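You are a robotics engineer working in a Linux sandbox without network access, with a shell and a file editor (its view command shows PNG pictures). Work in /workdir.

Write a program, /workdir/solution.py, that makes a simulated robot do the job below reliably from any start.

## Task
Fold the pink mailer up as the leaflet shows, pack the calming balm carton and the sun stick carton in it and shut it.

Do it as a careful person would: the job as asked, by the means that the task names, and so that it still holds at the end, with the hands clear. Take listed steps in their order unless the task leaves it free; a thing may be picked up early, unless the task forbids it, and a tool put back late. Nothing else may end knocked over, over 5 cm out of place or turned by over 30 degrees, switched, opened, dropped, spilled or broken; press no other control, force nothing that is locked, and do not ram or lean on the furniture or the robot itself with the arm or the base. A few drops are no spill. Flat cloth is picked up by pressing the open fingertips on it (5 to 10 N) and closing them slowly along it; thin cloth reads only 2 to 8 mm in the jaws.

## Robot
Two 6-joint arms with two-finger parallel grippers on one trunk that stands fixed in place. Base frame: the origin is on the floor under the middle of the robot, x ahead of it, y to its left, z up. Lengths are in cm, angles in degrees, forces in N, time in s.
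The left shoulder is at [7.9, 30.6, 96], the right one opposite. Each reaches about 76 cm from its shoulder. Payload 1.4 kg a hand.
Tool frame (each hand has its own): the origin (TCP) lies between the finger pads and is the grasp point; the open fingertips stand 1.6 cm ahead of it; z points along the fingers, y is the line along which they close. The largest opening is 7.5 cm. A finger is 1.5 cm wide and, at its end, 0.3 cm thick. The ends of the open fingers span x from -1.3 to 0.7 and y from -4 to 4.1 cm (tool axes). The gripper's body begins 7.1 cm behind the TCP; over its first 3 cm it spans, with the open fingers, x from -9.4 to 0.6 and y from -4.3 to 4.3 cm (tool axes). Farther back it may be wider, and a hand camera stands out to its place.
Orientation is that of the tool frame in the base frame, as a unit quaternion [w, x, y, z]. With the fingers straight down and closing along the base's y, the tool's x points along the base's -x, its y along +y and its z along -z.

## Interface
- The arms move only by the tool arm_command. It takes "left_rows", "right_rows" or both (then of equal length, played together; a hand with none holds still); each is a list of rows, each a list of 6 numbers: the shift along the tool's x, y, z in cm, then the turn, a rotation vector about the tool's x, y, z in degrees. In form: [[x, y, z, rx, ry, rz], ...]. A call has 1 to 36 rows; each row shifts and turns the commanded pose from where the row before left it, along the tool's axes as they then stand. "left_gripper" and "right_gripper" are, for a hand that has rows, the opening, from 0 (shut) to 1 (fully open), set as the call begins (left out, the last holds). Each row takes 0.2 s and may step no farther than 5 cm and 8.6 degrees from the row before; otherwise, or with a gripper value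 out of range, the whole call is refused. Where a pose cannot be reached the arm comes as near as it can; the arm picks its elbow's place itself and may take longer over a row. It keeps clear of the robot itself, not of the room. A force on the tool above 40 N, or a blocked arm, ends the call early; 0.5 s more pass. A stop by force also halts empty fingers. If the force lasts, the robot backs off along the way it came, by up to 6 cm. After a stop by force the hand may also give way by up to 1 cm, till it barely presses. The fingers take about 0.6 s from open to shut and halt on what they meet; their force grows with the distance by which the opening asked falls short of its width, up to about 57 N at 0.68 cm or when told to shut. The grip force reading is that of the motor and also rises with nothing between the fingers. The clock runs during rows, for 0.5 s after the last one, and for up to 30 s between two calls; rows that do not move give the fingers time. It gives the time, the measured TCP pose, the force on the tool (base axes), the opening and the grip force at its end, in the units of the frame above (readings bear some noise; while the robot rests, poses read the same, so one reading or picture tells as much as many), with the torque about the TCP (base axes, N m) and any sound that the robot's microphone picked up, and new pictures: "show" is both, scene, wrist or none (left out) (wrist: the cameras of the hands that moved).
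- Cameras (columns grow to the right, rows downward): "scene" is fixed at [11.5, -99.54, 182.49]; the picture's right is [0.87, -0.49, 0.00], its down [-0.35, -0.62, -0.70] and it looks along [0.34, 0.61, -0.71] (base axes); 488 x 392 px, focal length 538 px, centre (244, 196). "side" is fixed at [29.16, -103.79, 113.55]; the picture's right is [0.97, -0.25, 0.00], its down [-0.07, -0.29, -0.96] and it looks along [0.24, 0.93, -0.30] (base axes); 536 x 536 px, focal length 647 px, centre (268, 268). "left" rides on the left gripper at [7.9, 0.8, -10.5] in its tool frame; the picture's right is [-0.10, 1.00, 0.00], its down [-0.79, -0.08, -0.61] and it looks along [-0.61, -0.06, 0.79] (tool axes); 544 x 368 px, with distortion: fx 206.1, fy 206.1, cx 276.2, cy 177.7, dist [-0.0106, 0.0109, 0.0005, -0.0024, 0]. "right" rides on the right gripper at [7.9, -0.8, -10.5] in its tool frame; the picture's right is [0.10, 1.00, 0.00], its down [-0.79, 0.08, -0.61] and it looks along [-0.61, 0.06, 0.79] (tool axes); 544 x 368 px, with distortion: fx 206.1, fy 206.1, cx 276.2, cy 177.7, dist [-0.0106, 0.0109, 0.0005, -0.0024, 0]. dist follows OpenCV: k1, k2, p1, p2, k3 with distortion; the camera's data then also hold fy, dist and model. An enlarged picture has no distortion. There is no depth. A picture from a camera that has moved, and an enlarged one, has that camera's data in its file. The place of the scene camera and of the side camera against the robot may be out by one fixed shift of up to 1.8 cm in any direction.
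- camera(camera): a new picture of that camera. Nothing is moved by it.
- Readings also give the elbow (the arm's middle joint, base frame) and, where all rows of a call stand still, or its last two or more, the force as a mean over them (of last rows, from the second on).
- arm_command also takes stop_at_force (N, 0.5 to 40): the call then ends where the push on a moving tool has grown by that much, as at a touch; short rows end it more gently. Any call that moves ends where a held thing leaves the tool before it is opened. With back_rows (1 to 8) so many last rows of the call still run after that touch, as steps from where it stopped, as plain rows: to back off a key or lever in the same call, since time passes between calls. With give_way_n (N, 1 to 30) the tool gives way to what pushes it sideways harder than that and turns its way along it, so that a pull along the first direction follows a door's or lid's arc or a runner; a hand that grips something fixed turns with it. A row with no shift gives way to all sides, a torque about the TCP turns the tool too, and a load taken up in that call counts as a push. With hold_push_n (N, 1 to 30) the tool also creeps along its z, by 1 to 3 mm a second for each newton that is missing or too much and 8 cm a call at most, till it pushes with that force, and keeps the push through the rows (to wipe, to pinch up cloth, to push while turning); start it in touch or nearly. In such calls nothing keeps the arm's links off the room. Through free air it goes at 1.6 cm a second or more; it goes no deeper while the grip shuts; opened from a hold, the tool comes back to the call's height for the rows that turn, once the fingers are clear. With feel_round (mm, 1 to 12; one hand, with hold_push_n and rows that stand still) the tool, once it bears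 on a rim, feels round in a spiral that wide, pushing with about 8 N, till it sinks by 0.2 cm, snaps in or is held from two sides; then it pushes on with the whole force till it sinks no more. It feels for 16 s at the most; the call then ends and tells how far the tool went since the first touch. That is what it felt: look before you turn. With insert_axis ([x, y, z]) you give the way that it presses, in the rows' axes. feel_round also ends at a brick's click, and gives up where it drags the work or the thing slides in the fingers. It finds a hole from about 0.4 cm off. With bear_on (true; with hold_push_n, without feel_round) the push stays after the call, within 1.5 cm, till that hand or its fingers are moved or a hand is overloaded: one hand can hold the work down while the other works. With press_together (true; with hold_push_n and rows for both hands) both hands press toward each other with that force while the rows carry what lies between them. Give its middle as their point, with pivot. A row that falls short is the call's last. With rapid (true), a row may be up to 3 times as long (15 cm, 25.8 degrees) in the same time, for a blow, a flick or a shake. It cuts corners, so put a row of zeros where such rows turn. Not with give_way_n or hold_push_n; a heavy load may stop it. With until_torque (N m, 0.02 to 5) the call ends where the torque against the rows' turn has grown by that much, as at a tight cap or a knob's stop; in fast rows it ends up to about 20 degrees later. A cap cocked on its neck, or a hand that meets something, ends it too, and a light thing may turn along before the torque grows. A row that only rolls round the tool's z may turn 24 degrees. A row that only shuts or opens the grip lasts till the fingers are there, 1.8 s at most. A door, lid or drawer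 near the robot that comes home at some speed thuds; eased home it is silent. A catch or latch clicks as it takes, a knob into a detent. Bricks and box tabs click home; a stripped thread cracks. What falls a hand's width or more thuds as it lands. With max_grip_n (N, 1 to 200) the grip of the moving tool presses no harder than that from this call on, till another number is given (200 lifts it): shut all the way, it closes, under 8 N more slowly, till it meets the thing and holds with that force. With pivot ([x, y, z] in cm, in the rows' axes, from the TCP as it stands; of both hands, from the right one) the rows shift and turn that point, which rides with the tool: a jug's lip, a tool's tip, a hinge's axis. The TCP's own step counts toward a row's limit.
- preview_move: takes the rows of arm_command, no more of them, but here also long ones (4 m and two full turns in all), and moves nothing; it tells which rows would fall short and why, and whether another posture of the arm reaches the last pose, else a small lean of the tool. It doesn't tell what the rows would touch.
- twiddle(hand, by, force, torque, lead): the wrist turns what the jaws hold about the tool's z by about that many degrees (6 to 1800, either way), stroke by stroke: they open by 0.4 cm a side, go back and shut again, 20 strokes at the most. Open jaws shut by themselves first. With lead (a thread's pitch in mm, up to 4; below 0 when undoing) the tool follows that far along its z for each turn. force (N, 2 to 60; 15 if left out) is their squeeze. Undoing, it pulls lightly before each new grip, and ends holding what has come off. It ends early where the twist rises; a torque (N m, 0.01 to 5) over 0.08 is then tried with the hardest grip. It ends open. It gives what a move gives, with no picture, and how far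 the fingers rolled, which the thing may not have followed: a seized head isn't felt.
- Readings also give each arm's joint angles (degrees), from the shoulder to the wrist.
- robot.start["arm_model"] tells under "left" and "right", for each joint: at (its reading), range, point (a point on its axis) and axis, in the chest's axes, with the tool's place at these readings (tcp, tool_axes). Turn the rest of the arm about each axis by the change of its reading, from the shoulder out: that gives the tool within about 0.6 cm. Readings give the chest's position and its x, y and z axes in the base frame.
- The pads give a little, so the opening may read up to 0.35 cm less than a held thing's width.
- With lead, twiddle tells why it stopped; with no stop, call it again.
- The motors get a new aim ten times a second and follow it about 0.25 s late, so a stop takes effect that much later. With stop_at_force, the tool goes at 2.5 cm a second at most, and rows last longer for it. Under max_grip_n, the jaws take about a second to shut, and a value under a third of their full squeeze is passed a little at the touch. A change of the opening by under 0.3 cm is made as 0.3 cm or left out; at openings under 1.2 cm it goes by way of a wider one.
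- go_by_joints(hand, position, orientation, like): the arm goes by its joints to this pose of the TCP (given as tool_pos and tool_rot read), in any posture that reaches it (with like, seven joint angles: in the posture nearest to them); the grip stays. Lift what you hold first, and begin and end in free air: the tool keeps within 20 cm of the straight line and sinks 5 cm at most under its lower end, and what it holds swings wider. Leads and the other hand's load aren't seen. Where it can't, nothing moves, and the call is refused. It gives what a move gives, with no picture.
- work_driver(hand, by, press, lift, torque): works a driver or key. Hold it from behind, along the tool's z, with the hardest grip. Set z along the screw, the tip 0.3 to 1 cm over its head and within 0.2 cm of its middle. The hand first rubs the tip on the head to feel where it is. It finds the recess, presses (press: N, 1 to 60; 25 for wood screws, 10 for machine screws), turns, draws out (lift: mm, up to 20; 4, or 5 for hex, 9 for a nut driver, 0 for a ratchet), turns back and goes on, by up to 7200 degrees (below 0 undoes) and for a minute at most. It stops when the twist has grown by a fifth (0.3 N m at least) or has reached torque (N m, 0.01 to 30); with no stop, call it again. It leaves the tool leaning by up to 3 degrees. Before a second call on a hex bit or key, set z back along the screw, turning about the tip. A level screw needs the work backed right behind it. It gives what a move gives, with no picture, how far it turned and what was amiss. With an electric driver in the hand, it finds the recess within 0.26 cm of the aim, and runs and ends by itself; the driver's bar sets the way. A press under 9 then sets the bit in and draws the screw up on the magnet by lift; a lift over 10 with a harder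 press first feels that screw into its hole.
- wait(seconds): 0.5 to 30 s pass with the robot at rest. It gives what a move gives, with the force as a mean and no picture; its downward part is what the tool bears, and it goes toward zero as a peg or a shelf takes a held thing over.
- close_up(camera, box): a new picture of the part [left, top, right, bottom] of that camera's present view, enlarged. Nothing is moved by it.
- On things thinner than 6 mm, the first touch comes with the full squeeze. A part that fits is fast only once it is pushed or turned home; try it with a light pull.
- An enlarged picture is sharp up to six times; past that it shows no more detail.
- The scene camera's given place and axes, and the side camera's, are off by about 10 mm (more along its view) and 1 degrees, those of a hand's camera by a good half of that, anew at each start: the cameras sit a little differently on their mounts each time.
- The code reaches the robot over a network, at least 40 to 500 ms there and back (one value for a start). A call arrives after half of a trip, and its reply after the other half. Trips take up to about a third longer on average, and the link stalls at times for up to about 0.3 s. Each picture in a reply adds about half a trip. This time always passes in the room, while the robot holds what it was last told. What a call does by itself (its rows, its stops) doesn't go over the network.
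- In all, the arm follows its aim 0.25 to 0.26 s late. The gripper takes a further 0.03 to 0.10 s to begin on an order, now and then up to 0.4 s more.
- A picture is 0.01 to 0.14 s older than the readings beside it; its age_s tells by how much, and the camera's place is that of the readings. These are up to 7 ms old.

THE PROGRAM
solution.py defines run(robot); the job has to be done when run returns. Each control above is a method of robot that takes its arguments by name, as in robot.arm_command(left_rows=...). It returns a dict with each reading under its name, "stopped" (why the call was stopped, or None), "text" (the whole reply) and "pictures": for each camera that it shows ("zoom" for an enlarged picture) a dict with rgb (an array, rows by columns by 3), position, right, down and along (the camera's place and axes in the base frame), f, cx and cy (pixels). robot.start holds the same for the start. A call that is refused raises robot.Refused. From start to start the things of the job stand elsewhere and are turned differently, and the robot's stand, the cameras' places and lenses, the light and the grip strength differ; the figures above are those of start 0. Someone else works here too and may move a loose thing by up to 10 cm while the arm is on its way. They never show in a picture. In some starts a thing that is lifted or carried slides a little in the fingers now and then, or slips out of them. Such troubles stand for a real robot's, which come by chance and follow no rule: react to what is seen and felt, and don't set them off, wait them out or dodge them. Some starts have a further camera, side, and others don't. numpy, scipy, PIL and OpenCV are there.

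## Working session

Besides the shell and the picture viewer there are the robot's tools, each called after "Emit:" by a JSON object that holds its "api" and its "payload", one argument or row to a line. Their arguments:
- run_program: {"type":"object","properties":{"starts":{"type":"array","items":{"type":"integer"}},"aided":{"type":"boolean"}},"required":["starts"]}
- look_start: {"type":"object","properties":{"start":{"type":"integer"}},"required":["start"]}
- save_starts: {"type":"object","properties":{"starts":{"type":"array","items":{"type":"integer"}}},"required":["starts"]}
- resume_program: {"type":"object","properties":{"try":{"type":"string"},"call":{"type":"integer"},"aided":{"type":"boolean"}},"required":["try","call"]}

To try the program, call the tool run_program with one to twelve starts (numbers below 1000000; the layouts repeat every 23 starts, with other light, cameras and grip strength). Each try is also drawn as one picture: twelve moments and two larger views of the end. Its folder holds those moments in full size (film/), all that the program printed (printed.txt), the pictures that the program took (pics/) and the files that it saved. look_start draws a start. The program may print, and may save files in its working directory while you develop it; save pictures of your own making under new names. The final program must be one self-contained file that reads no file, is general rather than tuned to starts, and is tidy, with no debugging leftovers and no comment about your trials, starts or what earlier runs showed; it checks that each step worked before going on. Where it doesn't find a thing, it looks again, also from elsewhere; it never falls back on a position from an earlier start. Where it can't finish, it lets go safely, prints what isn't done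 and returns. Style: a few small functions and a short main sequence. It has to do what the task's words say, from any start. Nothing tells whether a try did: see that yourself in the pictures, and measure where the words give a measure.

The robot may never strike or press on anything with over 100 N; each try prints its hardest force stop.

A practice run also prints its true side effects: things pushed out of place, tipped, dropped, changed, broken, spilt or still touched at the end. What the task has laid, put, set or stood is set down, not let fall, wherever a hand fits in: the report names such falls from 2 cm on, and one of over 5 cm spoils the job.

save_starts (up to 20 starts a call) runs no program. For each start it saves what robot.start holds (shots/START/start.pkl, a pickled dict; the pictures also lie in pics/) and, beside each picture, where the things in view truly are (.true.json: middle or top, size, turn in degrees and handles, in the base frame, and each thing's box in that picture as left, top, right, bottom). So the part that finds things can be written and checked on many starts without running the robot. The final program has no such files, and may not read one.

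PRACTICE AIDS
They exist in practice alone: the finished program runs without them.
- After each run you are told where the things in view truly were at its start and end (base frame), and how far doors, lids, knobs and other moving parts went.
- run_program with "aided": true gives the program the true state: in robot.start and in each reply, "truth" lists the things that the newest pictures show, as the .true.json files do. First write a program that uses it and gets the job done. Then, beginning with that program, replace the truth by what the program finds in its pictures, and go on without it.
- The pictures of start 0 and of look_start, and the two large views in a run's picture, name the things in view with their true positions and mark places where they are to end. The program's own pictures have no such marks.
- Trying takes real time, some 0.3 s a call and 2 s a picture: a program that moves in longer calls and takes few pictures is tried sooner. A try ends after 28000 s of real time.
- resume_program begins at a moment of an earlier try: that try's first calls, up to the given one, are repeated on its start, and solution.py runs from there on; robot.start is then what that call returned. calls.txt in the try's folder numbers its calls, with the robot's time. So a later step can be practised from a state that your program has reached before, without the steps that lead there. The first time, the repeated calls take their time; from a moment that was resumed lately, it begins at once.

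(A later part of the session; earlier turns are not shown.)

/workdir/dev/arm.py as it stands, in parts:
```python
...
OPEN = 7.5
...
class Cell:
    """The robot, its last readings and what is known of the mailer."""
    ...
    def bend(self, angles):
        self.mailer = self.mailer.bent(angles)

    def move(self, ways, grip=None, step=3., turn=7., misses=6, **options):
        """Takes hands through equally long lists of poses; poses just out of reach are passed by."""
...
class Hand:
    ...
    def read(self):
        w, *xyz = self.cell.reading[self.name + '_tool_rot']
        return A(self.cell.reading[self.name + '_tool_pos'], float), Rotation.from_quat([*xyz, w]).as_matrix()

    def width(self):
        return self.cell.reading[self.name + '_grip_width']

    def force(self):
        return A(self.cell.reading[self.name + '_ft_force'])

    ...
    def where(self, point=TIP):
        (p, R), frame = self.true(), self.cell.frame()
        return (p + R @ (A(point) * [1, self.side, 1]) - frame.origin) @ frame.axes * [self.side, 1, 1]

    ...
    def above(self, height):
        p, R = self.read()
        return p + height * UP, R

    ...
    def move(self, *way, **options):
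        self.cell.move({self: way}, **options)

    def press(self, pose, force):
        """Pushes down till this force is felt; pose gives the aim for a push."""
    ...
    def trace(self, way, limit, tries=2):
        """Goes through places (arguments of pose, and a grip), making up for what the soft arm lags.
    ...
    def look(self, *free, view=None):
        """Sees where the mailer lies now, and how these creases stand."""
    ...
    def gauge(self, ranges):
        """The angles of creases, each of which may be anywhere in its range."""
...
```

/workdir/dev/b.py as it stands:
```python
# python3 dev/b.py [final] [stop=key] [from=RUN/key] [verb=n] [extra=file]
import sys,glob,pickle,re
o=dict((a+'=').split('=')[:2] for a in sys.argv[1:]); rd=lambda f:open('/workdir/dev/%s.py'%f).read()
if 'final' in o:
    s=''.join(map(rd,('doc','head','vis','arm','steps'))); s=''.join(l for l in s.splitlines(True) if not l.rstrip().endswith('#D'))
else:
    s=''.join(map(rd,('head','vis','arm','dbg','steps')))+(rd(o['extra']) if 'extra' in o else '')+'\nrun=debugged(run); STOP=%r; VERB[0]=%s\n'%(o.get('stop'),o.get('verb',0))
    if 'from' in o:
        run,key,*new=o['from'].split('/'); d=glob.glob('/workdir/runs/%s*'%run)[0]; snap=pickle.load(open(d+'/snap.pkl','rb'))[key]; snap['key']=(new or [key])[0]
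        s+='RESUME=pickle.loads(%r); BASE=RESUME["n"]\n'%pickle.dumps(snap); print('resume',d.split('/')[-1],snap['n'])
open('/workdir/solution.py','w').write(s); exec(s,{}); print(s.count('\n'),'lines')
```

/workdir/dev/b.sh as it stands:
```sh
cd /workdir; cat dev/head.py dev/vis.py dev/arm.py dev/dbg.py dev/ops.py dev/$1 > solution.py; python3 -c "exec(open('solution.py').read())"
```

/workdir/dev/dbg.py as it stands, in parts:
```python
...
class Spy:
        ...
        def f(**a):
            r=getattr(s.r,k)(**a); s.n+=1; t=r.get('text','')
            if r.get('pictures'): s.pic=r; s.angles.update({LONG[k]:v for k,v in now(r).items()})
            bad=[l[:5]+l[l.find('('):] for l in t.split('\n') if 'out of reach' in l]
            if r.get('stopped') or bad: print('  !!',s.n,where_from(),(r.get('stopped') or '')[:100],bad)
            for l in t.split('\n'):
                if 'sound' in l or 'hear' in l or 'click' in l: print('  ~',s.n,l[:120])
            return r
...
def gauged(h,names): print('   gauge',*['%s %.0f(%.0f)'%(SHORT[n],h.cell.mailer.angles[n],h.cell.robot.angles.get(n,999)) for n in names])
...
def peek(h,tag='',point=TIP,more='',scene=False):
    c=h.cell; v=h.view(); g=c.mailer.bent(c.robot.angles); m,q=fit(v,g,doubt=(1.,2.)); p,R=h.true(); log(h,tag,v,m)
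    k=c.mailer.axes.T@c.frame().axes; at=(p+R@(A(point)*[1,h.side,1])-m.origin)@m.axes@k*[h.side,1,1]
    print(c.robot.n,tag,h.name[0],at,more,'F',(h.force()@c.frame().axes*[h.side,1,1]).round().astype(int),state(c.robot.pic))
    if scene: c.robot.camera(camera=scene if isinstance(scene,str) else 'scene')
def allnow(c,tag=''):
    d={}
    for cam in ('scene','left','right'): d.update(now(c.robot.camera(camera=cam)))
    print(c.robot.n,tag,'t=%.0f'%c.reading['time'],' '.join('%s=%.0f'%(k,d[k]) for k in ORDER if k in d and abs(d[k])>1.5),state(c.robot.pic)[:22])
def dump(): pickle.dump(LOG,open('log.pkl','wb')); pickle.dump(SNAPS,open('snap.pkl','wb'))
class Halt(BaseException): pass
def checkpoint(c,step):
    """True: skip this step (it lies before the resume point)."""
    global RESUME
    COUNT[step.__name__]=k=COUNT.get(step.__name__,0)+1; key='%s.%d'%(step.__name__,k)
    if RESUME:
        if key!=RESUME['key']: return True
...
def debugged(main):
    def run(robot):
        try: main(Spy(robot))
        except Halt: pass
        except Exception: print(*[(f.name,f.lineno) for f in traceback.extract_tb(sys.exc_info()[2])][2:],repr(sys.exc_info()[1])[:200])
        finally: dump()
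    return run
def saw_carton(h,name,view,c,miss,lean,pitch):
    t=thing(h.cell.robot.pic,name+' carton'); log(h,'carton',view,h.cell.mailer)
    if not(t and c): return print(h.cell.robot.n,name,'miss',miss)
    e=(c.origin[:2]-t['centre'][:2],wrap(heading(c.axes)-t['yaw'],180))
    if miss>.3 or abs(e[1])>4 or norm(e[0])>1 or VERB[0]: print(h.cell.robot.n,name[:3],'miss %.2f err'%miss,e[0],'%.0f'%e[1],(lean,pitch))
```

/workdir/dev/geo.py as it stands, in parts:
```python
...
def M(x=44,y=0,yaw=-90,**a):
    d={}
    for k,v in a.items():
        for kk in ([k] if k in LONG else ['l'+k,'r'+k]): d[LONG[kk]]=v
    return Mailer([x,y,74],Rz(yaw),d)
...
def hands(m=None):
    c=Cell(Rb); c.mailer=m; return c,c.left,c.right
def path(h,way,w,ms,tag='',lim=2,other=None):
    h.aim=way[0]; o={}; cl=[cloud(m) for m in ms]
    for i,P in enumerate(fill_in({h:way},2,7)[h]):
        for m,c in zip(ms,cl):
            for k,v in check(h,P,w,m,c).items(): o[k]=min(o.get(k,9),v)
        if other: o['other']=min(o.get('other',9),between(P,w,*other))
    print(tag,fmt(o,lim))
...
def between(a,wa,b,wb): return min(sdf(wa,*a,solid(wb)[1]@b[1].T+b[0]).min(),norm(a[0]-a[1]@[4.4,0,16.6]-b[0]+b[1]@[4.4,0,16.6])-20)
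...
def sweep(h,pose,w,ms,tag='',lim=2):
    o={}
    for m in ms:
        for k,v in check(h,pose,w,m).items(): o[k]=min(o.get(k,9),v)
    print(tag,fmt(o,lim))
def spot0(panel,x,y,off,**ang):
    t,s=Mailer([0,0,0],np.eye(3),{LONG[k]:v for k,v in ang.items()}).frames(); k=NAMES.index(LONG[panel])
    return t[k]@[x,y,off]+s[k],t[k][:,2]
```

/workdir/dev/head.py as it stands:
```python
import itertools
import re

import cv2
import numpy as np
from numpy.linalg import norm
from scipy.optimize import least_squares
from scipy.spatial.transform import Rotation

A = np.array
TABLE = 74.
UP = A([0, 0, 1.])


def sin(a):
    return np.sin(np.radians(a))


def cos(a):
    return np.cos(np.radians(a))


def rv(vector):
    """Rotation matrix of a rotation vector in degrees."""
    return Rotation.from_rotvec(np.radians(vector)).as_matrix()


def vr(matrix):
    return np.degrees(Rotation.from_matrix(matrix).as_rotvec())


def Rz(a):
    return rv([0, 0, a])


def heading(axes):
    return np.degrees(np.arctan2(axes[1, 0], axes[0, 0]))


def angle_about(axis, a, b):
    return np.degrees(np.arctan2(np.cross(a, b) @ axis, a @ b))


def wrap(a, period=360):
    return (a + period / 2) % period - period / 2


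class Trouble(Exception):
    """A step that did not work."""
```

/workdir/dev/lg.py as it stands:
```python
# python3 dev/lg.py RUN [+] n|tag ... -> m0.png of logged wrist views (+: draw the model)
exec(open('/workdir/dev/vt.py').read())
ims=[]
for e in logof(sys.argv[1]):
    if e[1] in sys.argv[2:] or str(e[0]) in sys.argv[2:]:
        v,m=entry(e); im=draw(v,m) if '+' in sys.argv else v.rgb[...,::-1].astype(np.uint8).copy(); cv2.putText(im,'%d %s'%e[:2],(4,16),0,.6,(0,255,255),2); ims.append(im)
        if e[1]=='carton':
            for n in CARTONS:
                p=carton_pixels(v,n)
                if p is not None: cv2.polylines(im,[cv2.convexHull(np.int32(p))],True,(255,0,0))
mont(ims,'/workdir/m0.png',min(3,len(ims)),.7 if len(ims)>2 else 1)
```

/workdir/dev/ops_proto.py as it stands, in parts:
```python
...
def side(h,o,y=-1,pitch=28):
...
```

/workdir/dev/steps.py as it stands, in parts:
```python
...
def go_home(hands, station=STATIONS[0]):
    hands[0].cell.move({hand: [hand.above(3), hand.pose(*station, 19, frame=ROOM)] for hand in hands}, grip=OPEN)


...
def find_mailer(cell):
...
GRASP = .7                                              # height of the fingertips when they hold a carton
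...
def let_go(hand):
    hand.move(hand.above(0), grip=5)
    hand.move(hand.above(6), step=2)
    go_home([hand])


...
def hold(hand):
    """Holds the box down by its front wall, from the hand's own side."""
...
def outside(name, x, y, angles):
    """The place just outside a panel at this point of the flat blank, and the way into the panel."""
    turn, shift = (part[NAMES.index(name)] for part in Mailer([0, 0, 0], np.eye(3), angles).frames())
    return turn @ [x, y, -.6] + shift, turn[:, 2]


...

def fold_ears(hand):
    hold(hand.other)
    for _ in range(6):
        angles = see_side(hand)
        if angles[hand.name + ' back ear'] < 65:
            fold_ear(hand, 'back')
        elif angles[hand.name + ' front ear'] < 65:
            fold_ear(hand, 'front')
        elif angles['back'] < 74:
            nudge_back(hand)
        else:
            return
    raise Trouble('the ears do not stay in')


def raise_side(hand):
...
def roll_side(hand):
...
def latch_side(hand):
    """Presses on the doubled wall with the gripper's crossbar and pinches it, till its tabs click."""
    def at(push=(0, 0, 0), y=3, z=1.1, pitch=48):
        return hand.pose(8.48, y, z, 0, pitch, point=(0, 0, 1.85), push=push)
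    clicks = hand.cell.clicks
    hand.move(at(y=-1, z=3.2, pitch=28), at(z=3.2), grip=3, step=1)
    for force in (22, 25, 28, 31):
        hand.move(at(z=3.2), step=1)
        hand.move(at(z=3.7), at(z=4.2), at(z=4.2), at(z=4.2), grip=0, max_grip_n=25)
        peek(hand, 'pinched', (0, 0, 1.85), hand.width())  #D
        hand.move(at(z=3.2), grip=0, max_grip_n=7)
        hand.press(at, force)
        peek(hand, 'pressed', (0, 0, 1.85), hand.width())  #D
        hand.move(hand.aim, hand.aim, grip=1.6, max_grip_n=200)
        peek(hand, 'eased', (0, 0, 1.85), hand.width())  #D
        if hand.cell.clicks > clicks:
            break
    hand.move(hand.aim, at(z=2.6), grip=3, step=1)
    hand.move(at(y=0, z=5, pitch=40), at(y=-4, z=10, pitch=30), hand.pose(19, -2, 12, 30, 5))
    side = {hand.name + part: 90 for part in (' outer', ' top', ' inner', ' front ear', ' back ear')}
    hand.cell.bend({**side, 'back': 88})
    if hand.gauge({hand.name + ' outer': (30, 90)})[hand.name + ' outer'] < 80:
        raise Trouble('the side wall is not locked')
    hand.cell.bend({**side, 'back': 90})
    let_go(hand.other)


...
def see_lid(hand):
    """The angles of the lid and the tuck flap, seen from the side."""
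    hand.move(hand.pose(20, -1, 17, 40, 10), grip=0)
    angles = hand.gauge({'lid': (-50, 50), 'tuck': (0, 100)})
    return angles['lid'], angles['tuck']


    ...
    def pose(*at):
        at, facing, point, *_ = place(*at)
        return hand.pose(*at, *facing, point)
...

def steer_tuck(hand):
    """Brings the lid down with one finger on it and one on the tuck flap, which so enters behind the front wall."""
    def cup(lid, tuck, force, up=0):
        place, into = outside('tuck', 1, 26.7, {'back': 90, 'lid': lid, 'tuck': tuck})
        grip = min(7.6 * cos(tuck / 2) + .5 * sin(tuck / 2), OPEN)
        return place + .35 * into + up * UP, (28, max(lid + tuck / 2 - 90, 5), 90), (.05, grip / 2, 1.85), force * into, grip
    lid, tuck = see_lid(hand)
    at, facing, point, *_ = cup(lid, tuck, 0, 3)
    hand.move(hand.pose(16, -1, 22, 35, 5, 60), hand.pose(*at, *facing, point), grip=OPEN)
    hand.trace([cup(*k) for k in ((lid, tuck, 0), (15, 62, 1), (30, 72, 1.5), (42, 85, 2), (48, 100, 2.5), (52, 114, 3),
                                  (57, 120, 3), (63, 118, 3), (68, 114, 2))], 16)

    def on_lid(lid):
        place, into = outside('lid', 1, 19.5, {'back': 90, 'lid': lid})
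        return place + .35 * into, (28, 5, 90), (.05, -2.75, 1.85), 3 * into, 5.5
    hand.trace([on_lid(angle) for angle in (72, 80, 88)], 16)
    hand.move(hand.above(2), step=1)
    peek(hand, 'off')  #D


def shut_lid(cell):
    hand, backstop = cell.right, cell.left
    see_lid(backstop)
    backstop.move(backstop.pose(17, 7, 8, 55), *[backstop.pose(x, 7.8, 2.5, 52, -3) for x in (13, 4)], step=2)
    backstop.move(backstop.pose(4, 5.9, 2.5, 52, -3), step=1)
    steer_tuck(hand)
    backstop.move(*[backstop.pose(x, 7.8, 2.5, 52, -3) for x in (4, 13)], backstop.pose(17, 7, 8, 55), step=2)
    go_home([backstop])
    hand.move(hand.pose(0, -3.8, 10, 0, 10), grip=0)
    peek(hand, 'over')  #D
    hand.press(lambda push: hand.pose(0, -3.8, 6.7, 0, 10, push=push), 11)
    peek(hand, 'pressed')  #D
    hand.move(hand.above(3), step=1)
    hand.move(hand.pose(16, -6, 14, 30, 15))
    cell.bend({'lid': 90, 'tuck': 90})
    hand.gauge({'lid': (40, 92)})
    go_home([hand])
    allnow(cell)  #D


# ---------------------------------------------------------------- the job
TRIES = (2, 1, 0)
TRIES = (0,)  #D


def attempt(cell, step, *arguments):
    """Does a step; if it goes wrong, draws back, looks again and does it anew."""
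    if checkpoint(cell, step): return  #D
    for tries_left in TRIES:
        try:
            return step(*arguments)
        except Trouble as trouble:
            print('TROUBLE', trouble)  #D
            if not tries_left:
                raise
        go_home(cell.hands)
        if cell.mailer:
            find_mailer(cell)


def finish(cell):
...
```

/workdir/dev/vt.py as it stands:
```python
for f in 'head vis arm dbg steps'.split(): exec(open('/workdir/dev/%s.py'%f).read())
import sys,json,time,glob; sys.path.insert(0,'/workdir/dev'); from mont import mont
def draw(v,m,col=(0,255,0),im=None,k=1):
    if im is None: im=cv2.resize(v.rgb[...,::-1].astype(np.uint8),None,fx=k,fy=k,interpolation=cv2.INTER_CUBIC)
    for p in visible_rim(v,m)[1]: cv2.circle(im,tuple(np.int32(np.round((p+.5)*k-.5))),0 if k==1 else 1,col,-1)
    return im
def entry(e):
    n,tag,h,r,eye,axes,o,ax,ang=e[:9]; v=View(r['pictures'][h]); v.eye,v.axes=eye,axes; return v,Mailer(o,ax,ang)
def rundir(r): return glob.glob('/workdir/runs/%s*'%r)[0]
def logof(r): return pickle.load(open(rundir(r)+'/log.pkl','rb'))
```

View /workdir/m0.png

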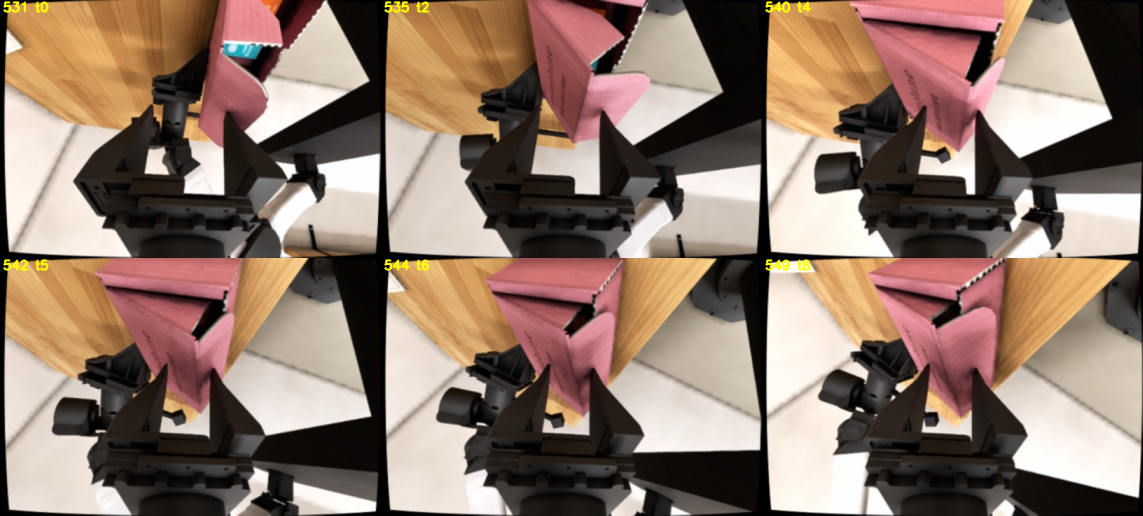

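```bash
cd /workdir && python3 - <<'E'
s=open('dev/steps.py').read()
a=s.index('def steer_tuck'); b=s.index('    def on_lid(lid):')
s=s[:a]+'''def steer_tuck(hand):
    """Brings the lid down with one finger on it and one on the tuck flap, which so enters behind the front wall."""
    def cup(lid, tuck, force, radius):
        place, into = outside('tuck', 0, 22.91 + radius, {'back': 90, 'lid': lid, 'tuck': tuck})
        grip = min(2 * radius * cos(tuck / 2) + .5 * sin(tuck / 2) + .3, OPEN)
        return place + .35 * into, (28, max(lid + tuck / 2 - 90, 5), 90), (.05, grip / 2, 1.85), force * into, grip
    lid, tuck = see_lid(hand)
    at, facing, point, *_ = cup(lid, tuck, 0, 4.6)
    hand.move(hand.pose(16, -1, 22, 35, 5, 60), hand.pose(*(at + 3 * UP), *facing, point), grip=OPEN)
    hand.look('lid', 'tuck')
    gauged(hand, ('lid', 'tuck'))  #D
    radius = 4.6
    for leg in (((lid, tuck, 0), (15, 62, 1), (30, 72, 1.5)), ((40, 85, 2), (46, 100, 2.5)),
                ((49, 110, 3), (52, 119, 3)), ((56, 120, 3),), ((61, 119, 3), (66, 116, 3))):
        way = [cup(*k, radius) for k in leg]
        hand.trace(way, 16)
        hand.cell.bend({'lid': leg[-1][0], 'tuck': leg[-1][1]})
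        hand.look('lid', 'tuck')
        gauged(hand, ('lid', 'tuck'))  #D
        crease = outside('tuck', 0, 22.91, hand.cell.mailer.angles)[0]
        radius = np.clip(norm((hand.where(way[-1][2]) - crease)[1:]), 2.5, 4.4)
        print('   radius', radius)  #D

'''+s[b:]
s=s.replace("for x in (13, 4)], step=2)\n    backstop.move(backstop.pose(4, 5.9, 2.5, 52, -3), step=1)","for x in (13, 0)], step=2)\n    backstop.move(backstop.pose(0, 6.1, 2.5, 52, -6), step=1)")
s=s.replace("backstop.pose(x, 7.8, 2.5, 52, -3) for x in (4, 13)","backstop.pose(x, 7.8, 2.5, 52, -3) for x in (0, 13)").replace("outside('lid', 1, 19.5","outside('lid', 0, 19.5")
open('dev/steps.py','w').write(s)
E
cat > dev/g13.py <<'E'
exec(open('/workdir/dev/geo.py').read())
box=dict(F=90,B=90,FE=90,BE=90,O=90,W=90,I=90); Z=(0,0,0)
for X in (40,41,42.5):
  c,L,R=hands(M(X)); ms=[M(X,0,-90,**box,L=-4,T=42,G=97)]
  path(L,[L.pose(20,-1,17,40,10),L.pose(17,7,8,55),L.pose(13,7.8,2.5,52,-3),L.pose(0,7.8,2.5,52,-3)],0,ms,'bs')
  for p in (-3,-6,-9): sweep(L,L.pose(0,6.4,2.5,52,p),0,ms,p)
  bs=L.pose(0,6.4,2.5,52,-6)
  def cup(lid,tuck,up=0):
    p,n=spot0('T',0,27.3,-.25,B=90,L=lid,T=tuck); g=min(8.8*cos(tuck/2)+.5*sin(tuck/2)+.3,7.5)
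    return R.pose(*(p+up*UP),28,max(lid+tuck/2-90,5),90,(.05,g/2,1.85)),round(g,1)
  path(R,[R.pose(20,-1,17,40,10),R.pose(16,-1,22,35,5,60),cup(-4,42,3)[0]],7.5,ms,'appr',2,(bs,0))
  print([round(between(*cup(*k),bs,0)) for k in ((-4,42),(30,72),(52,119),(66,116))])
E
python3 dev/g13.py; python3 dev/b.py from=064/finish.1/shut_lid.1 verb=2
```

```text
bs lG:0.8 lO:1.1 B:1.4 lBE:1.4 L:1.4 lI:1.7 lW:1.7
-3 B:-0.0 L:-0.0 lO:-0.0 lG:0.2 lBE:0.2 lW:0.3 lI:0.3
-6 B:-0.0 lO:0.2 L:0.3 lG:0.3 lBE:0.4 lW:0.5 lI:0.5
-9 B:-0.0 lO:0.3 L:0.5 lG:0.5 lBE:0.6 lW:0.7 lI:0.7
appr reach:0.6 T:1.6 q4:2.0
[5, 5, 5, 5]
bs lG:0.8 lO:1.1 B:1.4 lBE:1.4 L:1.4 lI:1.7 lW:1.7
-3 B:-0.0 L:-0.0 lO:-0.0 lG:0.2 lBE:0.2 lW:0.3 lI:0.3
-6 B:-0.0 lO:0.2 L:0.3 lG:0.3 lBE:0.4 lW:0.5 lI:0.5
-9 B:-0.0 lO:0.3 L:0.5 lG:0.5 lBE:0.6 lW:0.7 lI:0.7
appr q4:-0.2 reach:-0.1 T:1.6
[5, 5, 5, 5]
bs lG:0.8 lO:1.1 B:1.4 lBE:1.4 L:1.4 lI:1.7 lW:1.7
-3 B:-0.0 L:-0.0 lO:-0.0 lG:0.2 lBE:0.2 lW:0.3 lI:0.3
-6 B:-0.0 lO:0.2 L:0.3 lG:0.3 lBE:0.4 lW:0.5 lI:0.5
-9 B:-0.0 lO:0.3 L:0.5 lG:0.5 lBE:0.6 lW:0.7 lI:0.7
appr reach:-1.2 q4:-0.1 T:1.6
[5, 5, 5, 5]
resume 064_start20 522
1277 lines
```

```bash
cd /workdir && sed -i 's/(28, max(lid + tuck \/ 2 - 90, 5), 90)/(28, max(lid + tuck \/ 2 - 90, 10), 90)/; s/hand.pose(16, -1, 22, 35, 5, 60), hand.pose(\*(at + 3 \* UP)/hand.pose(15, -2, 22, 35, 12, 60), hand.pose(*(at + 2 * UP)/' dev/steps.py && python3 dev/b.py from=064/finish.1/shut_lid.1 verb=2
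```

```text
resume 064_start20 522
1277 lines
```

Emit:
{"api": "resume_program", "payload": {
  "try": "064_start20",
  "call": 522,
  "aided": true
}}

```text
start 20: the program ran to its end; ended at 961 s after 30 calls; force stops 0; side effects: care box back is still touched; care box flap is still touched; picture: runs/066_start20/film.png
truly, at the start (base frame, cm): pink mailer middle [55.3, 11.8, 74.1], turned 146.0 degrees; calming balm carton middle [54.3, 35.5, 74.9], turned -167.0 degrees; pink mailer inside top [55.1, 11.4, 74.3], turned 146.0 degrees; sun stick carton middle [67.6, -30.8, 74.9], turned -123.0 degrees; pink mailer right inner wall middle [39.5, 22.2, 74.1], turned to 0.0 degrees (shut 90.0, open 0.0); pink mailer right wall top middle [42.4, 20.3, 74.1], turned to 0.0 degrees (shut 90.0, open 0.0); pink mailer tuck flap middle [41.1, -9.7, 74.1], turned to -0.0 degrees (shut 90.0, open 0.0)
truly, at the end (base frame, cm): pink mailer middle [41.8, -0.6, 74.1], turned -90.0 degrees; calming balm carton middle [42.7, 2.1, 75.2], turned 90.0 degrees; pink mailer inside top [42.2, -0.6, 74.3], turned -90.0 degrees; sun stick carton middle [42.9, -4.2, 75.2], turned -90.0 degrees; pink mailer back wall middle [47.4, -0.6, 77.3], turned to 90.3 degrees (shut 90.0, open 0.0); pink mailer tuck flap middle [38.1, -0.6, 84.3], turned to 115.2 degrees (shut 90.0, open 0.0); pink mailer lid middle [43.0, -0.6, 83.8], turned to 52.6 degrees (shut 90.0, open 0.0); pink mailer right lid wing middle [41.6, -8.0, 81.9], turned to 96.9 degrees (shut 90.0, open 0.0); pink mailer front wall middle [36.1, -0.6, 77.3], turned to 90.4 degrees (shut 90.0, open 0.0); pink mailer left lid wing middle [41.6, 6.7, 82.0], turned to 101.1 degrees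 (shut 90.0, open 0.0); pink mailer right back ear middle [44.9, -9.1, 77.2], turned to 89.5 degrees (shut 90.0, open 0.0); pink mailer right wall top middle [41.7, -9.1, 80.5], turned to 88.0 degrees (shut 90.0, open 0.0); pink mailer left inner wall middle [41.8, 7.6, 77.3], turned to 87.5 degrees (shut 90.0, open 0.0); pink mailer left outer wall middle [41.8, 8.3, 77.3], turned to 89.6 degrees (shut 90.0, open 0.0); pink mailer right inner wall middle [41.7, -8.7, 77.4], turned to 91.4 degrees (shut 90.0, open 0.0); pink mailer left wall top middle [41.8, 7.9, 80.4], turned to 91.8 degrees (shut 90.0, open 0.0)
truly, parts that move: pink mailer right inner wall turns from 90 (shut) to 0 (open) degrees: 0 at the start, 0 to 91.4 on the way, 91.4 at the end; pink mailer right wall top turns from 90 (shut) to 0 (open) degrees: 0 at the start, 0 to 88 on the way, 88 at the end; pink mailer tuck flap turns from 90 (shut) to 0 (open) degrees: -0 at the start, -0 to 115.2 on the way, 115.2 at the end; pink mailer right lid wing turns from 90 (shut) to 0 (open) degrees: 96.9 at the start, 96.9 to 96.9 on the way, 96.9 at the end; pink mailer left wall top turns from 90 (shut) to 0 (open) degrees: 91.8 at the start, 91.8 to 91.8 on the way, 91.8 at the end; pink mailer left lid wing turns from 90 (shut) to 0 (open) degrees: 101.3 at the start, 101.1 to 101.3 on the way, 101.1 at the end; pink mailer right outer wall turns from 90 (shut) to 0 (open) degrees: 89.6 at the start, 89.6 to 89.6 on the way, 89.6 at the end; pink mailer left outer wall turns from 90 (shut) to 0 (open) degrees: 89.6 at the start, 89.6 to 89.6 on the way, 89.6 at the end
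== shut_lid.1 522 t924
524 see_lid l q0.91 d1.2,2  
   gauge L -5(-4) T 43(42)
528 see_lid r q0.86 d1.4,2  
   gauge L -4(-4) T 41(42)
530 steer_tuck r q0.94 d1.1,1  
   gauge L -3(-4) T 40(42)
533 t0 r [-0.1  4.1 21.2] want [ 0.   3.8 21.2] lead [-0.3  0.   0.3] F [ 0  0 -1] # T=48
535 t1 r [-0.  -1.1 18.1] want [ 0.  -1.6 18.3] lead [-0.3  0.   0.4] F [-1  2  1] # L=19 T=60
537 t2 r [ 0.  -3.9 15.2] want [ 0.  -4.4 15.2] lead [-0.4 -0.   0.4] F [-1  1  1] # L=33 T=71
538 steer_tuck r q0.77 d0.5,1  
   gauge L 35(33) T 72(71)
   radius 3.242303070539364
540 t0 r [-0.  -4.  13.4] want [ 0.  -4.2 13.2] lead [-0.1 -0.2 -0.1] F [-1  1  2] # L=38 T=90
542 t1 r [-0.  -4.2 12. ] want [ 0.  -4.3 11.5] lead [-0.1 -0.3 -0.4] F [ 0 -2  3] # L=43 T=100
543 steer_tuck r q0.73 d0.3,0  
   gauge L 46(43) T 99(100)
   radius 2.8730845004906573
545 t0 r [-0.2 -3.7 10.9] want [ 0.  -3.9 11. ] lead [-0.  -0.1 -0.1] F [ 0 -3  3] # L=46 T=114
547 t1 r [ 0.  -3.8 10.7] want [ 0.  -3.7 10.4] lead [ 0.1 -0.1 -0.3] F [ 0 -3  3] # M41.4,-0.7 y-90 t0 L=49
548 steer_tuck r q0.44 d0.4,0  
   gauge L 51(49) T 118(115)
   radius 3.141831924614402
551 t0 r [ 0.1 -4.2  9.7] want [ 0.  -3.9  9.5] lead [ 0.3 -0.2 -0.5] F [-1 -4  2] # L=53
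552 steer_tuck r q0.38 d0.4,0  
TROUBLE the mailer is not to be seen
('attempt', 1239) ('shut_lid', 1214) ('steer_tuck', 1195) ('look', 544) Trouble('the mailer is not to be seen')
```

```bash
cd /workdir && python3 - <<'E'
s=open('dev/steps.py').read()
a=s.index('def steer_tuck'); b=s.index('def shut_lid')
s=s[:a]+'''def steer_tuck(hand):
    """Brings the lid down with one finger on it and one on the tuck flap, which so enters behind the front wall."""
    def cup(lid, tuck, force):
        place, into = outside('tuck', 0, 22.91 + radius, {'back': 90, 'lid': lid, 'tuck': tuck})
        grip = min(2 * radius * cos(tuck / 2) + .5 * sin(tuck / 2) + .3, OPEN)
        return place + .35 * into, (28, max(lid + tuck / 2 - 90, 10), 90), (.05, grip / 2, 1.85), force * into, grip

    def on_lid(lid):
        place, into = outside('lid', 0, 19.5, {'back': 90, 'lid': lid})
        return place + .35 * into, (28, 5, 90), (.05, -2.75, 1.85), 3 * into, 5.5
    (lid, tuck), radius = see_lid(hand), 4.7
    at, facing, point, *_ = cup(lid, tuck, 0)
    hand.move(hand.pose(15, -2, 22, 35, 12, 60), hand.pose(*(at + 2 * UP), *facing, point), grip=OPEN)
    hand.look('lid', 'tuck')
    for leg in (((lid, tuck, 0), (15, 62, 1), (30, 72, 1.5)), ((39, 83, 2), (45, 95, 2.5))):
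        way = [cup(*k) for k in leg]
        hand.trace(way, 16)
        hand.cell.bend({'lid': leg[-1][0], 'tuck': leg[-1][1]})
        hand.look('lid', 'tuck')
        gauged(hand, ('lid', 'tuck'))  #D
        crease = outside('tuck', 0, 22.91, hand.cell.mailer.angles)[0]
        radius = np.clip(norm((hand.where(way[-1][2]) - crease)[1:]), 2.5, 4.4)
    hand.trace([*(cup(lid, tuck, 3) for lid, tuck in ((49, 109), (53, 118), (58, 120), (63, 119), (68, 116))),
                *(on_lid(lid) for lid in (73, 80, 87))], 16)
    hand.move(hand.above(2), step=1)
    peek(hand, 'off')  #D


'''+s[b:]
open('dev/steps.py','w').write(s)
E
python3 dev/b.py from=064/finish.1/shut_lid.1 verb=2
```

```text
resume 064_start20 522
1274 lines
```

Emit:
{"api": "resume_program", "payload": {
  "try": "064_start20",
  "call": 522,
  "aided": true
}}

```text
start 20: the program ran to its end; ended at 998 s after 58 calls; force stops 0; side effects: none; picture: runs/067_start20/film.png
truly, at the start (base frame, cm): pink mailer middle [55.3, 11.8, 74.1], turned 146.0 degrees; calming balm carton middle [54.3, 35.5, 74.9], turned -167.0 degrees; pink mailer inside top [55.1, 11.4, 74.3], turned 146.0 degrees; sun stick carton middle [67.6, -30.8, 74.9], turned -123.0 degrees; pink mailer right inner wall middle [39.5, 22.2, 74.1], turned to 0.0 degrees (shut 90.0, open 0.0); pink mailer right wall top middle [42.4, 20.3, 74.1], turned to 0.0 degrees (shut 90.0, open 0.0); pink mailer tuck flap middle [41.1, -9.7, 74.1], turned to -0.0 degrees (shut 90.0, open 0.0)
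truly, at the end (base frame, cm): calming balm carton middle [41.3, 0.9, 75.2], turned 89.0 degrees; pink mailer right wall top middle [40.1, -10.2, 80.5], turned to 88.0 degrees (shut 90.0, open 0.0); pink mailer right outer wall middle [40.1, -10.6, 77.3], turned to 89.6 degrees (shut 90.0, open 0.0); pink mailer right inner wall middle [40.1, -9.9, 77.4], turned to 91.4 degrees (shut 90.0, open 0.0); pink mailer left wall top middle [40.5, 6.8, 80.4], turned to 91.8 degrees (shut 90.0, open 0.0); pink mailer right lid wing middle [40.2, -9.1, 77.9], turned to 96.9 degrees (shut 90.0, open 0.0); pink mailer left outer wall middle [40.5, 7.1, 77.3], turned to 89.6 degrees (shut 90.0, open 0.0); pink mailer left inner wall middle [40.5, 6.4, 77.3], turned to 87.5 degrees (shut 90.0, open 0.0); pink mailer left lid wing middle [40.6, 5.5, 77.9], turned to 101.1 degrees (shut 90.0, open 0.0); pink mailer lid middle [40.3, -1.7, 80.2], turned to 91.2 degrees (shut 90.0, open 0.0); pink mailer front wall middle [34.6, -1.6, 77.3], turned to 89.2 degrees (shut 90.0, open 0.0); pink mailer tuck flap middle [34.9, -1.6, 77.2], turned to 88.4 degrees (shut 90.0, open 0.0); pink mailer back wall middle [45.9, -1.8, 77.3], turned to 91.2 degrees (shut 90.0, open 0.0)
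truly, parts that move: pink mailer right inner wall turns from 90 (shut) to 0 (open) degrees: 0 at the start, 0 to 91.4 on the way, 91.4 at the end; pink mailer right wall top turns from 90 (shut) to 0 (open) degrees: 0 at the start, 0 to 88 on the way, 88 at the end; pink mailer tuck flap turns from 90 (shut) to 0 (open) degrees: -0 at the start, -0 to 115.3 on the way, 88.4 at the end; pink mailer right lid wing turns from 90 (shut) to 0 (open) degrees: 96.9 at the start, 96.9 to 96.9 on the way, 96.9 at the end; pink mailer left wall top turns from 90 (shut) to 0 (open) degrees: 91.8 at the start, 91.8 to 91.8 on the way, 91.8 at the end; pink mailer left lid wing turns from 90 (shut) to 0 (open) degrees: 101.3 at the start, 101.1 to 101.3 on the way, 101.1 at the end; pink mailer right outer wall turns from 90 (shut) to 0 (open) degrees: 89.6 at the start, 89.6 to 89.6 on the way, 89.6 at the end; pink mailer left outer wall turns from 90 (shut) to 0 (open) degrees: 89.6 at the start, 89.6 to 89.6 on the way, 89.6 at the end
== shut_lid.1 522 t924
524 see_lid l q0.91 d1.2,2  
   gauge L -5(-4) T 43(42)
528 see_lid r q0.87 d1.4,2  
   gauge L -4(-4) T 41(42)
530 steer_tuck r q0.91 d1.1,1  
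533 t0 r [ 0.1  4.1 21. ] want [ 0.   3.7 21.3] lead [-0.3  0.   0.5] F [ 2 -3 -1] # T=48
535 t1 r [-0.  -1.3 18.2] want [ 0.  -1.7 18.3] lead [-0.4  0.   0.5] F [-1  1  2] # L=18 T=60
537 t2 r [ 0.  -3.9 15.4] want [ 0.  -4.5 15.2] lead [-0.4 -0.   0.4] F [-1  3  2] # L=32 T=71
538 steer_tuck r q0.75 d0.6,0  
   gauge L 33(32) T 73(71)
540 t0 r [ 0.  -4.1 13.6] want [ 0.  -4.3 13.4] lead [-0.  -0.2 -0. ] F [-1  1  2] # L=37 T=88
542 t1 r [-0.  -4.4 12. ] want [ 0.  -4.5 11.7] lead [-0.  -0.4 -0.2] F [ 0 -1  2] # L=42 T=97
543 steer_tuck r q0.75 d0.3,1  
   gauge L 45(42) T 96(97)
545 t0 r [-0.2 -3.8 10.9] want [ 0.  -4.  10.8] lead [ 0.  -0.2 -0.2] F [ 1 -4  3] # L=45 T=114
547 t1 r [ 0.1 -4.  10.3] want [ 0.  -3.8 10. ] lead [ 0.1 -0.2 -0.4] F [ 0 -2  3] # M41.2,-0.8 y-90 t0 L=50
  !! 548 steer_tuck stopped in row 1 (right hand): the held thing left the tool; the commanded pose is now the measured  []
549 t2 r [ 0.2 -4.6  9.2] want [ 0.  -4.   9.1] lead [ 0.4 -0.1 -0.6] F [1 0 1] # L=56
552 t3 r [-0.1 -4.   8.8] want [ 0.  -4.3  8.3] lead [ 0.7 -1.  -1.5] F [-1 -3  2] # M42.0,-0.7 y-90 t0 L=58
555 t4 r [ 0.  -4.8  7.9] want [ 0.  -4.5  7.4] lead [ 1.  -1.8 -2.3] F [0 0 1] # M42.1,-0.7 y-89 t0 L=64
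558 t5 r [ 1.7 -2.8  6.7] want [ 0.  -1.5  8.9] lead [-0.8  0.8  0.8] F [1 0 0] # M40.3,-1.7 y-91 t0 B=91 L=91 T=89
561 t6 r [-0.4 -1.2  7.7] want [ 0.  -1.7  8. ] lead [-1.1  1.2  1.3] F [ 1 -2  0] 
563 t7 r [-0.5 -0.9  7.1] want [ 0.  -1.9  7.1] lead [-1.1  1.   1.2] F [-2  2  0] 
565 off r [-0.6 -3.7  8.6]  F [ 0  0 -1] 
569 over r [-0.6 -3.  10.5]  F [ 1 -1 -1] 
   press 12 11
573 pressed r [ 0.1 -3.6  6.3]  F [ 1  0 11] 
576 shut_lid r q0.91 d0.8,1  
   gauge L 85(91)
580  t=997 F=89 B=91 L=91 T=88 lG=101 rG=97 rBE=90 lO=90 lW=92 lI=88 rO=90 rW=88 rI=91 
== finish.1 580 t997
```

```bash
cd /workdir && python3 dev/lg.py 067 + 576 552 558; ls runs/067_start20/film | head -20
```

```text
00_920s.png
01_920s.png
02_969s.png
03_969s.png
04_969s.png
05_969s.png
06_997s.png
07_997s.png
08_997s.png
09_997s.png
10_998s.png
11_998s.png
```

View /workdir/m0.png

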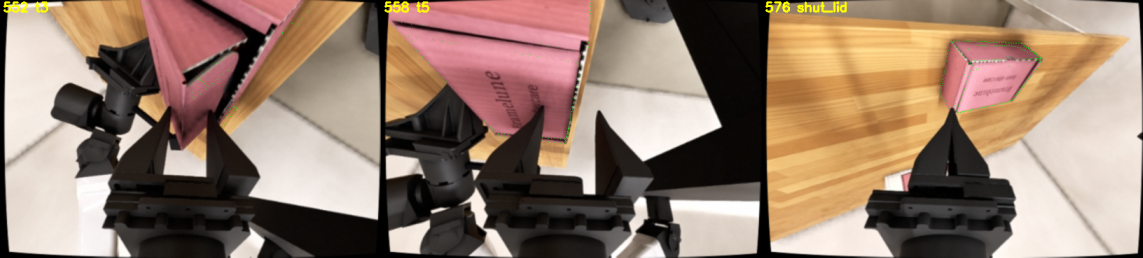

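```bash
cd /workdir && python3 - <<'E'
s=open('dev/steps.py').read()
# closing: separate trace for the lid
s=s.replace('''    hand.trace([*(cup(lid, tuck, 3) for lid, tuck in ((49, 109), (53, 118), (58, 120), (63, 119), (68, 116))),
                *(on_lid(lid) for lid in (73, 80, 87))], 16)
''','''    hand.trace([cup(lid, tuck, 3) for lid, tuck in ((49, 109), (53, 118), (58, 120), (63, 119), (68, 116))], 16)
    hand.trace([on_lid(lid) for lid in (76, 86)], 16)
''')
a=s.index('def shut_lid'); 
s=s[:a]+'''def shut_lid(cell):
    hand, backstop = cell.right, cell.left
    behind_box = [backstop.pose(17, 7, 8, 55)]
    see_lid(backstop)
    way = [backstop.pose(17, 7, 8, 55), *[backstop.pose(x, 7.8, 2.5, 52, -3) for x in (13, 0)]]
    backstop.move(*way, backstop.pose(0, 6.1, 2.5, 52, -6), step=1.5)
    steer_tuck(hand)
    backstop.move(backstop.pose(0, 9, 2.5, 52, -3), backstop.pose(13, 8.5, 2.5, 52, -3), way[0], step=2)
    go_home([backstop])
    cell.bend({'lid': 90, 'tuck': 90})
    if see_top(hand) > 62:
        hand.move(hand.pose(10, -3.5, 12, 20, 10), hand.pose(0, -3.5, 10, 0, 10))
        hand.press(lambda push: hand.pose(0, -3.5, 6.7, 0, 10, push=push), 8)
        hand.move(hand.above(4), step=1)
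    lid = see_top(hand)
    go_home([hand])
    allnow(cell)  #D
    if lid < 82:
        raise Trouble('the lid does not stay shut')


# ---------------------------------------------------------------- the job
def withdraw(cell):
    """Sets down a carton that is still held, lets go and takes the hands away."""
    for hand in cell.hands:
        with contextlib.suppress(Trouble, cell.robot.Refused):
            if 3 < hand.width() < 4.8 and cell.reading[hand.name + '_finger_force'] > 4:
                hand.move(hand.above(GRASP - hand.where()[2]), step=1, stop_at_force=8)
    for hand in sorted(cell.hands, key=lambda hand: hand.force()[2]):
        with contextlib.suppress(Trouble, cell.robot.Refused):
            hand.move(hand.above(0), grip=max(hand.width(), 5.5), max_grip_n=200)
            hand.move(hand.above(7), step=2)
        with contextlib.suppress(Trouble, cell.robot.Refused):
            go_home([hand])


def attempt(cell, step, *arguments):
    """Does a step, and anew if it goes wrong; tells whether it has worked."""
    if checkpoint(cell, step): return True  #D
    for tries in range(3):
        try:
            if tries:
                find_mailer(cell)
            step(*arguments)
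            return True
        except (Trouble, cell.robot.Refused) as trouble:
            print(f'{step.__name__}: {trouble}')
            failed(cell, step, trouble)  #D
            withdraw(cell)
    return False


def run(robot):
    cell = Cell(robot)
    left, right = cell.hands
    job = [('checking the cameras', calibrate, cell),
           ('finding the mailer', find_mailer, cell),
           ('laying the calming balm aside', park, left, 'calming balm'),
           ('laying the sun stick aside', park, right, 'sun stick'),
           ('placing the blank', lay_sideways, cell),
           ('folding the front wall', crease_front, cell),
           ('lifting the lid', raise_tuck, cell),
           ('folding the back wall', crease_back, cell),
           ('turning the mailer round', face_robot, cell),
           ('folding the right side', close_side, right),
           ('folding the left side', close_side, left),
           ('packing the calming balm', pack, left, 'calming balm'),
           ('packing the sun stick', pack, right, 'sun stick'),
           ('folding the tuck flap', crease_tuck, right),
           ('folding the wings', fold_wings, cell),
           ('shutting the lid', shut_lid, cell)]
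    while job and attempt(cell, *job[0][1:]):
        job.pop(0)
    print('Not done: ' + ', '.join(what for what, *_ in job) if job else 'The mailer is packed and shut.')
'''
s=s.replace("    behind_box = [backstop.pose(17, 7, 8, 55)]\n","")
s=s.replace('''def steer_tuck(hand):''','''def see_top(hand):
    """The angle of the lid when it is down, seen from the side."""
    hand.move(hand.pose(12, -2, 14, 30, 8), hand.pose(15, -1, 8, 45, 10), grip=0)
    return hand.gauge({'lid': (42, 90), 'tuck': (42, 90)})['lid']


def steer_tuck(hand):''')
s=s.replace('''def fold_ears(hand):
    hold(hand.other)
''','''def fold_ears(hand):
''')
s=s.replace('''    side = {hand.name + part: 90 for part in (' outer', ' top', ' inner', ' front ear', ' back ear')}
    hand.cell.bend({**side, 'back': 88})
    if hand.gauge({hand.name + ' outer': (30, 90)})[hand.name + ' outer'] < 80:
        raise Trouble('the side wall is not locked')
    hand.cell.bend({**side, 'back': 90})
    let_go(hand.other)
''','''

def close_side(hand):
    cell, outer, top, inner = hand.cell, *(hand.name + part for part in (' outer', ' top', ' inner'))
    hold(hand.other)
    fold_ears(hand)
    if cell.mailer.angles[outer] < 20:
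        raise_side(hand)
    else:
        hand.move(*[hand.pose(x, -3.8, z, 55, 28, point=(.05, -3.7, 1.85)) for x, z in ((23, 6), (18, 2), (12, 3))], grip=7.4)
    roll_side(hand)
    latch_side(hand)
    cell.bend({outer: 90, top: 90, inner: 90, 'back': 88})
    if hand.gauge({outer: (30, 90)})[outer] < 80:
        cell.bend({top: 44, inner: 60})
        raise Trouble('the side wall is not locked')
    cell.bend({outer: 90, 'back': 90, hand.name + ' front ear': 90, hand.name + ' back ear': 90})
    let_go(hand.other)
''')
open('dev/steps.py','w').write(s)
h=open('dev/head.py').read().replace('import itertools','import contextlib\nimport itertools'); open('dev/head.py','w').write(h)
d=open('dev/dbg.py').read()
d=d.replace("class Halt(BaseException): pass","""class Halt(BaseException): pass
import builtins; TEXT=[]; BRIEF=[]; MAXFAIL=4
def print(*a): TEXT.append(' '.join(map(str,a)))
def failed(c,step,t):
    BRIEF.append('%s@%d:%s'%(step.__name__,c.robot.n,str(t)[:45])); print('  FAILED',[(f.name,f.lineno) for f in traceback.extract_tb(t.__traceback__)][1:]); allnow(c)
    if len(BRIEF)>=MAXFAIL: raise Halt""")
d=d.replace("        finally: dump()","""        finally:
            dump(); open('log.txt','w').write('\\n'.join(TEXT)+'\\n')
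            builtins.print(*(TEXT if VERB[0] else BRIEF+TEXT[-2:]),sep='\\n')""")
open('dev/dbg.py','w').write(d)
E
python3 dev/b.py; nproc
```

```text
1305 lines
2
```

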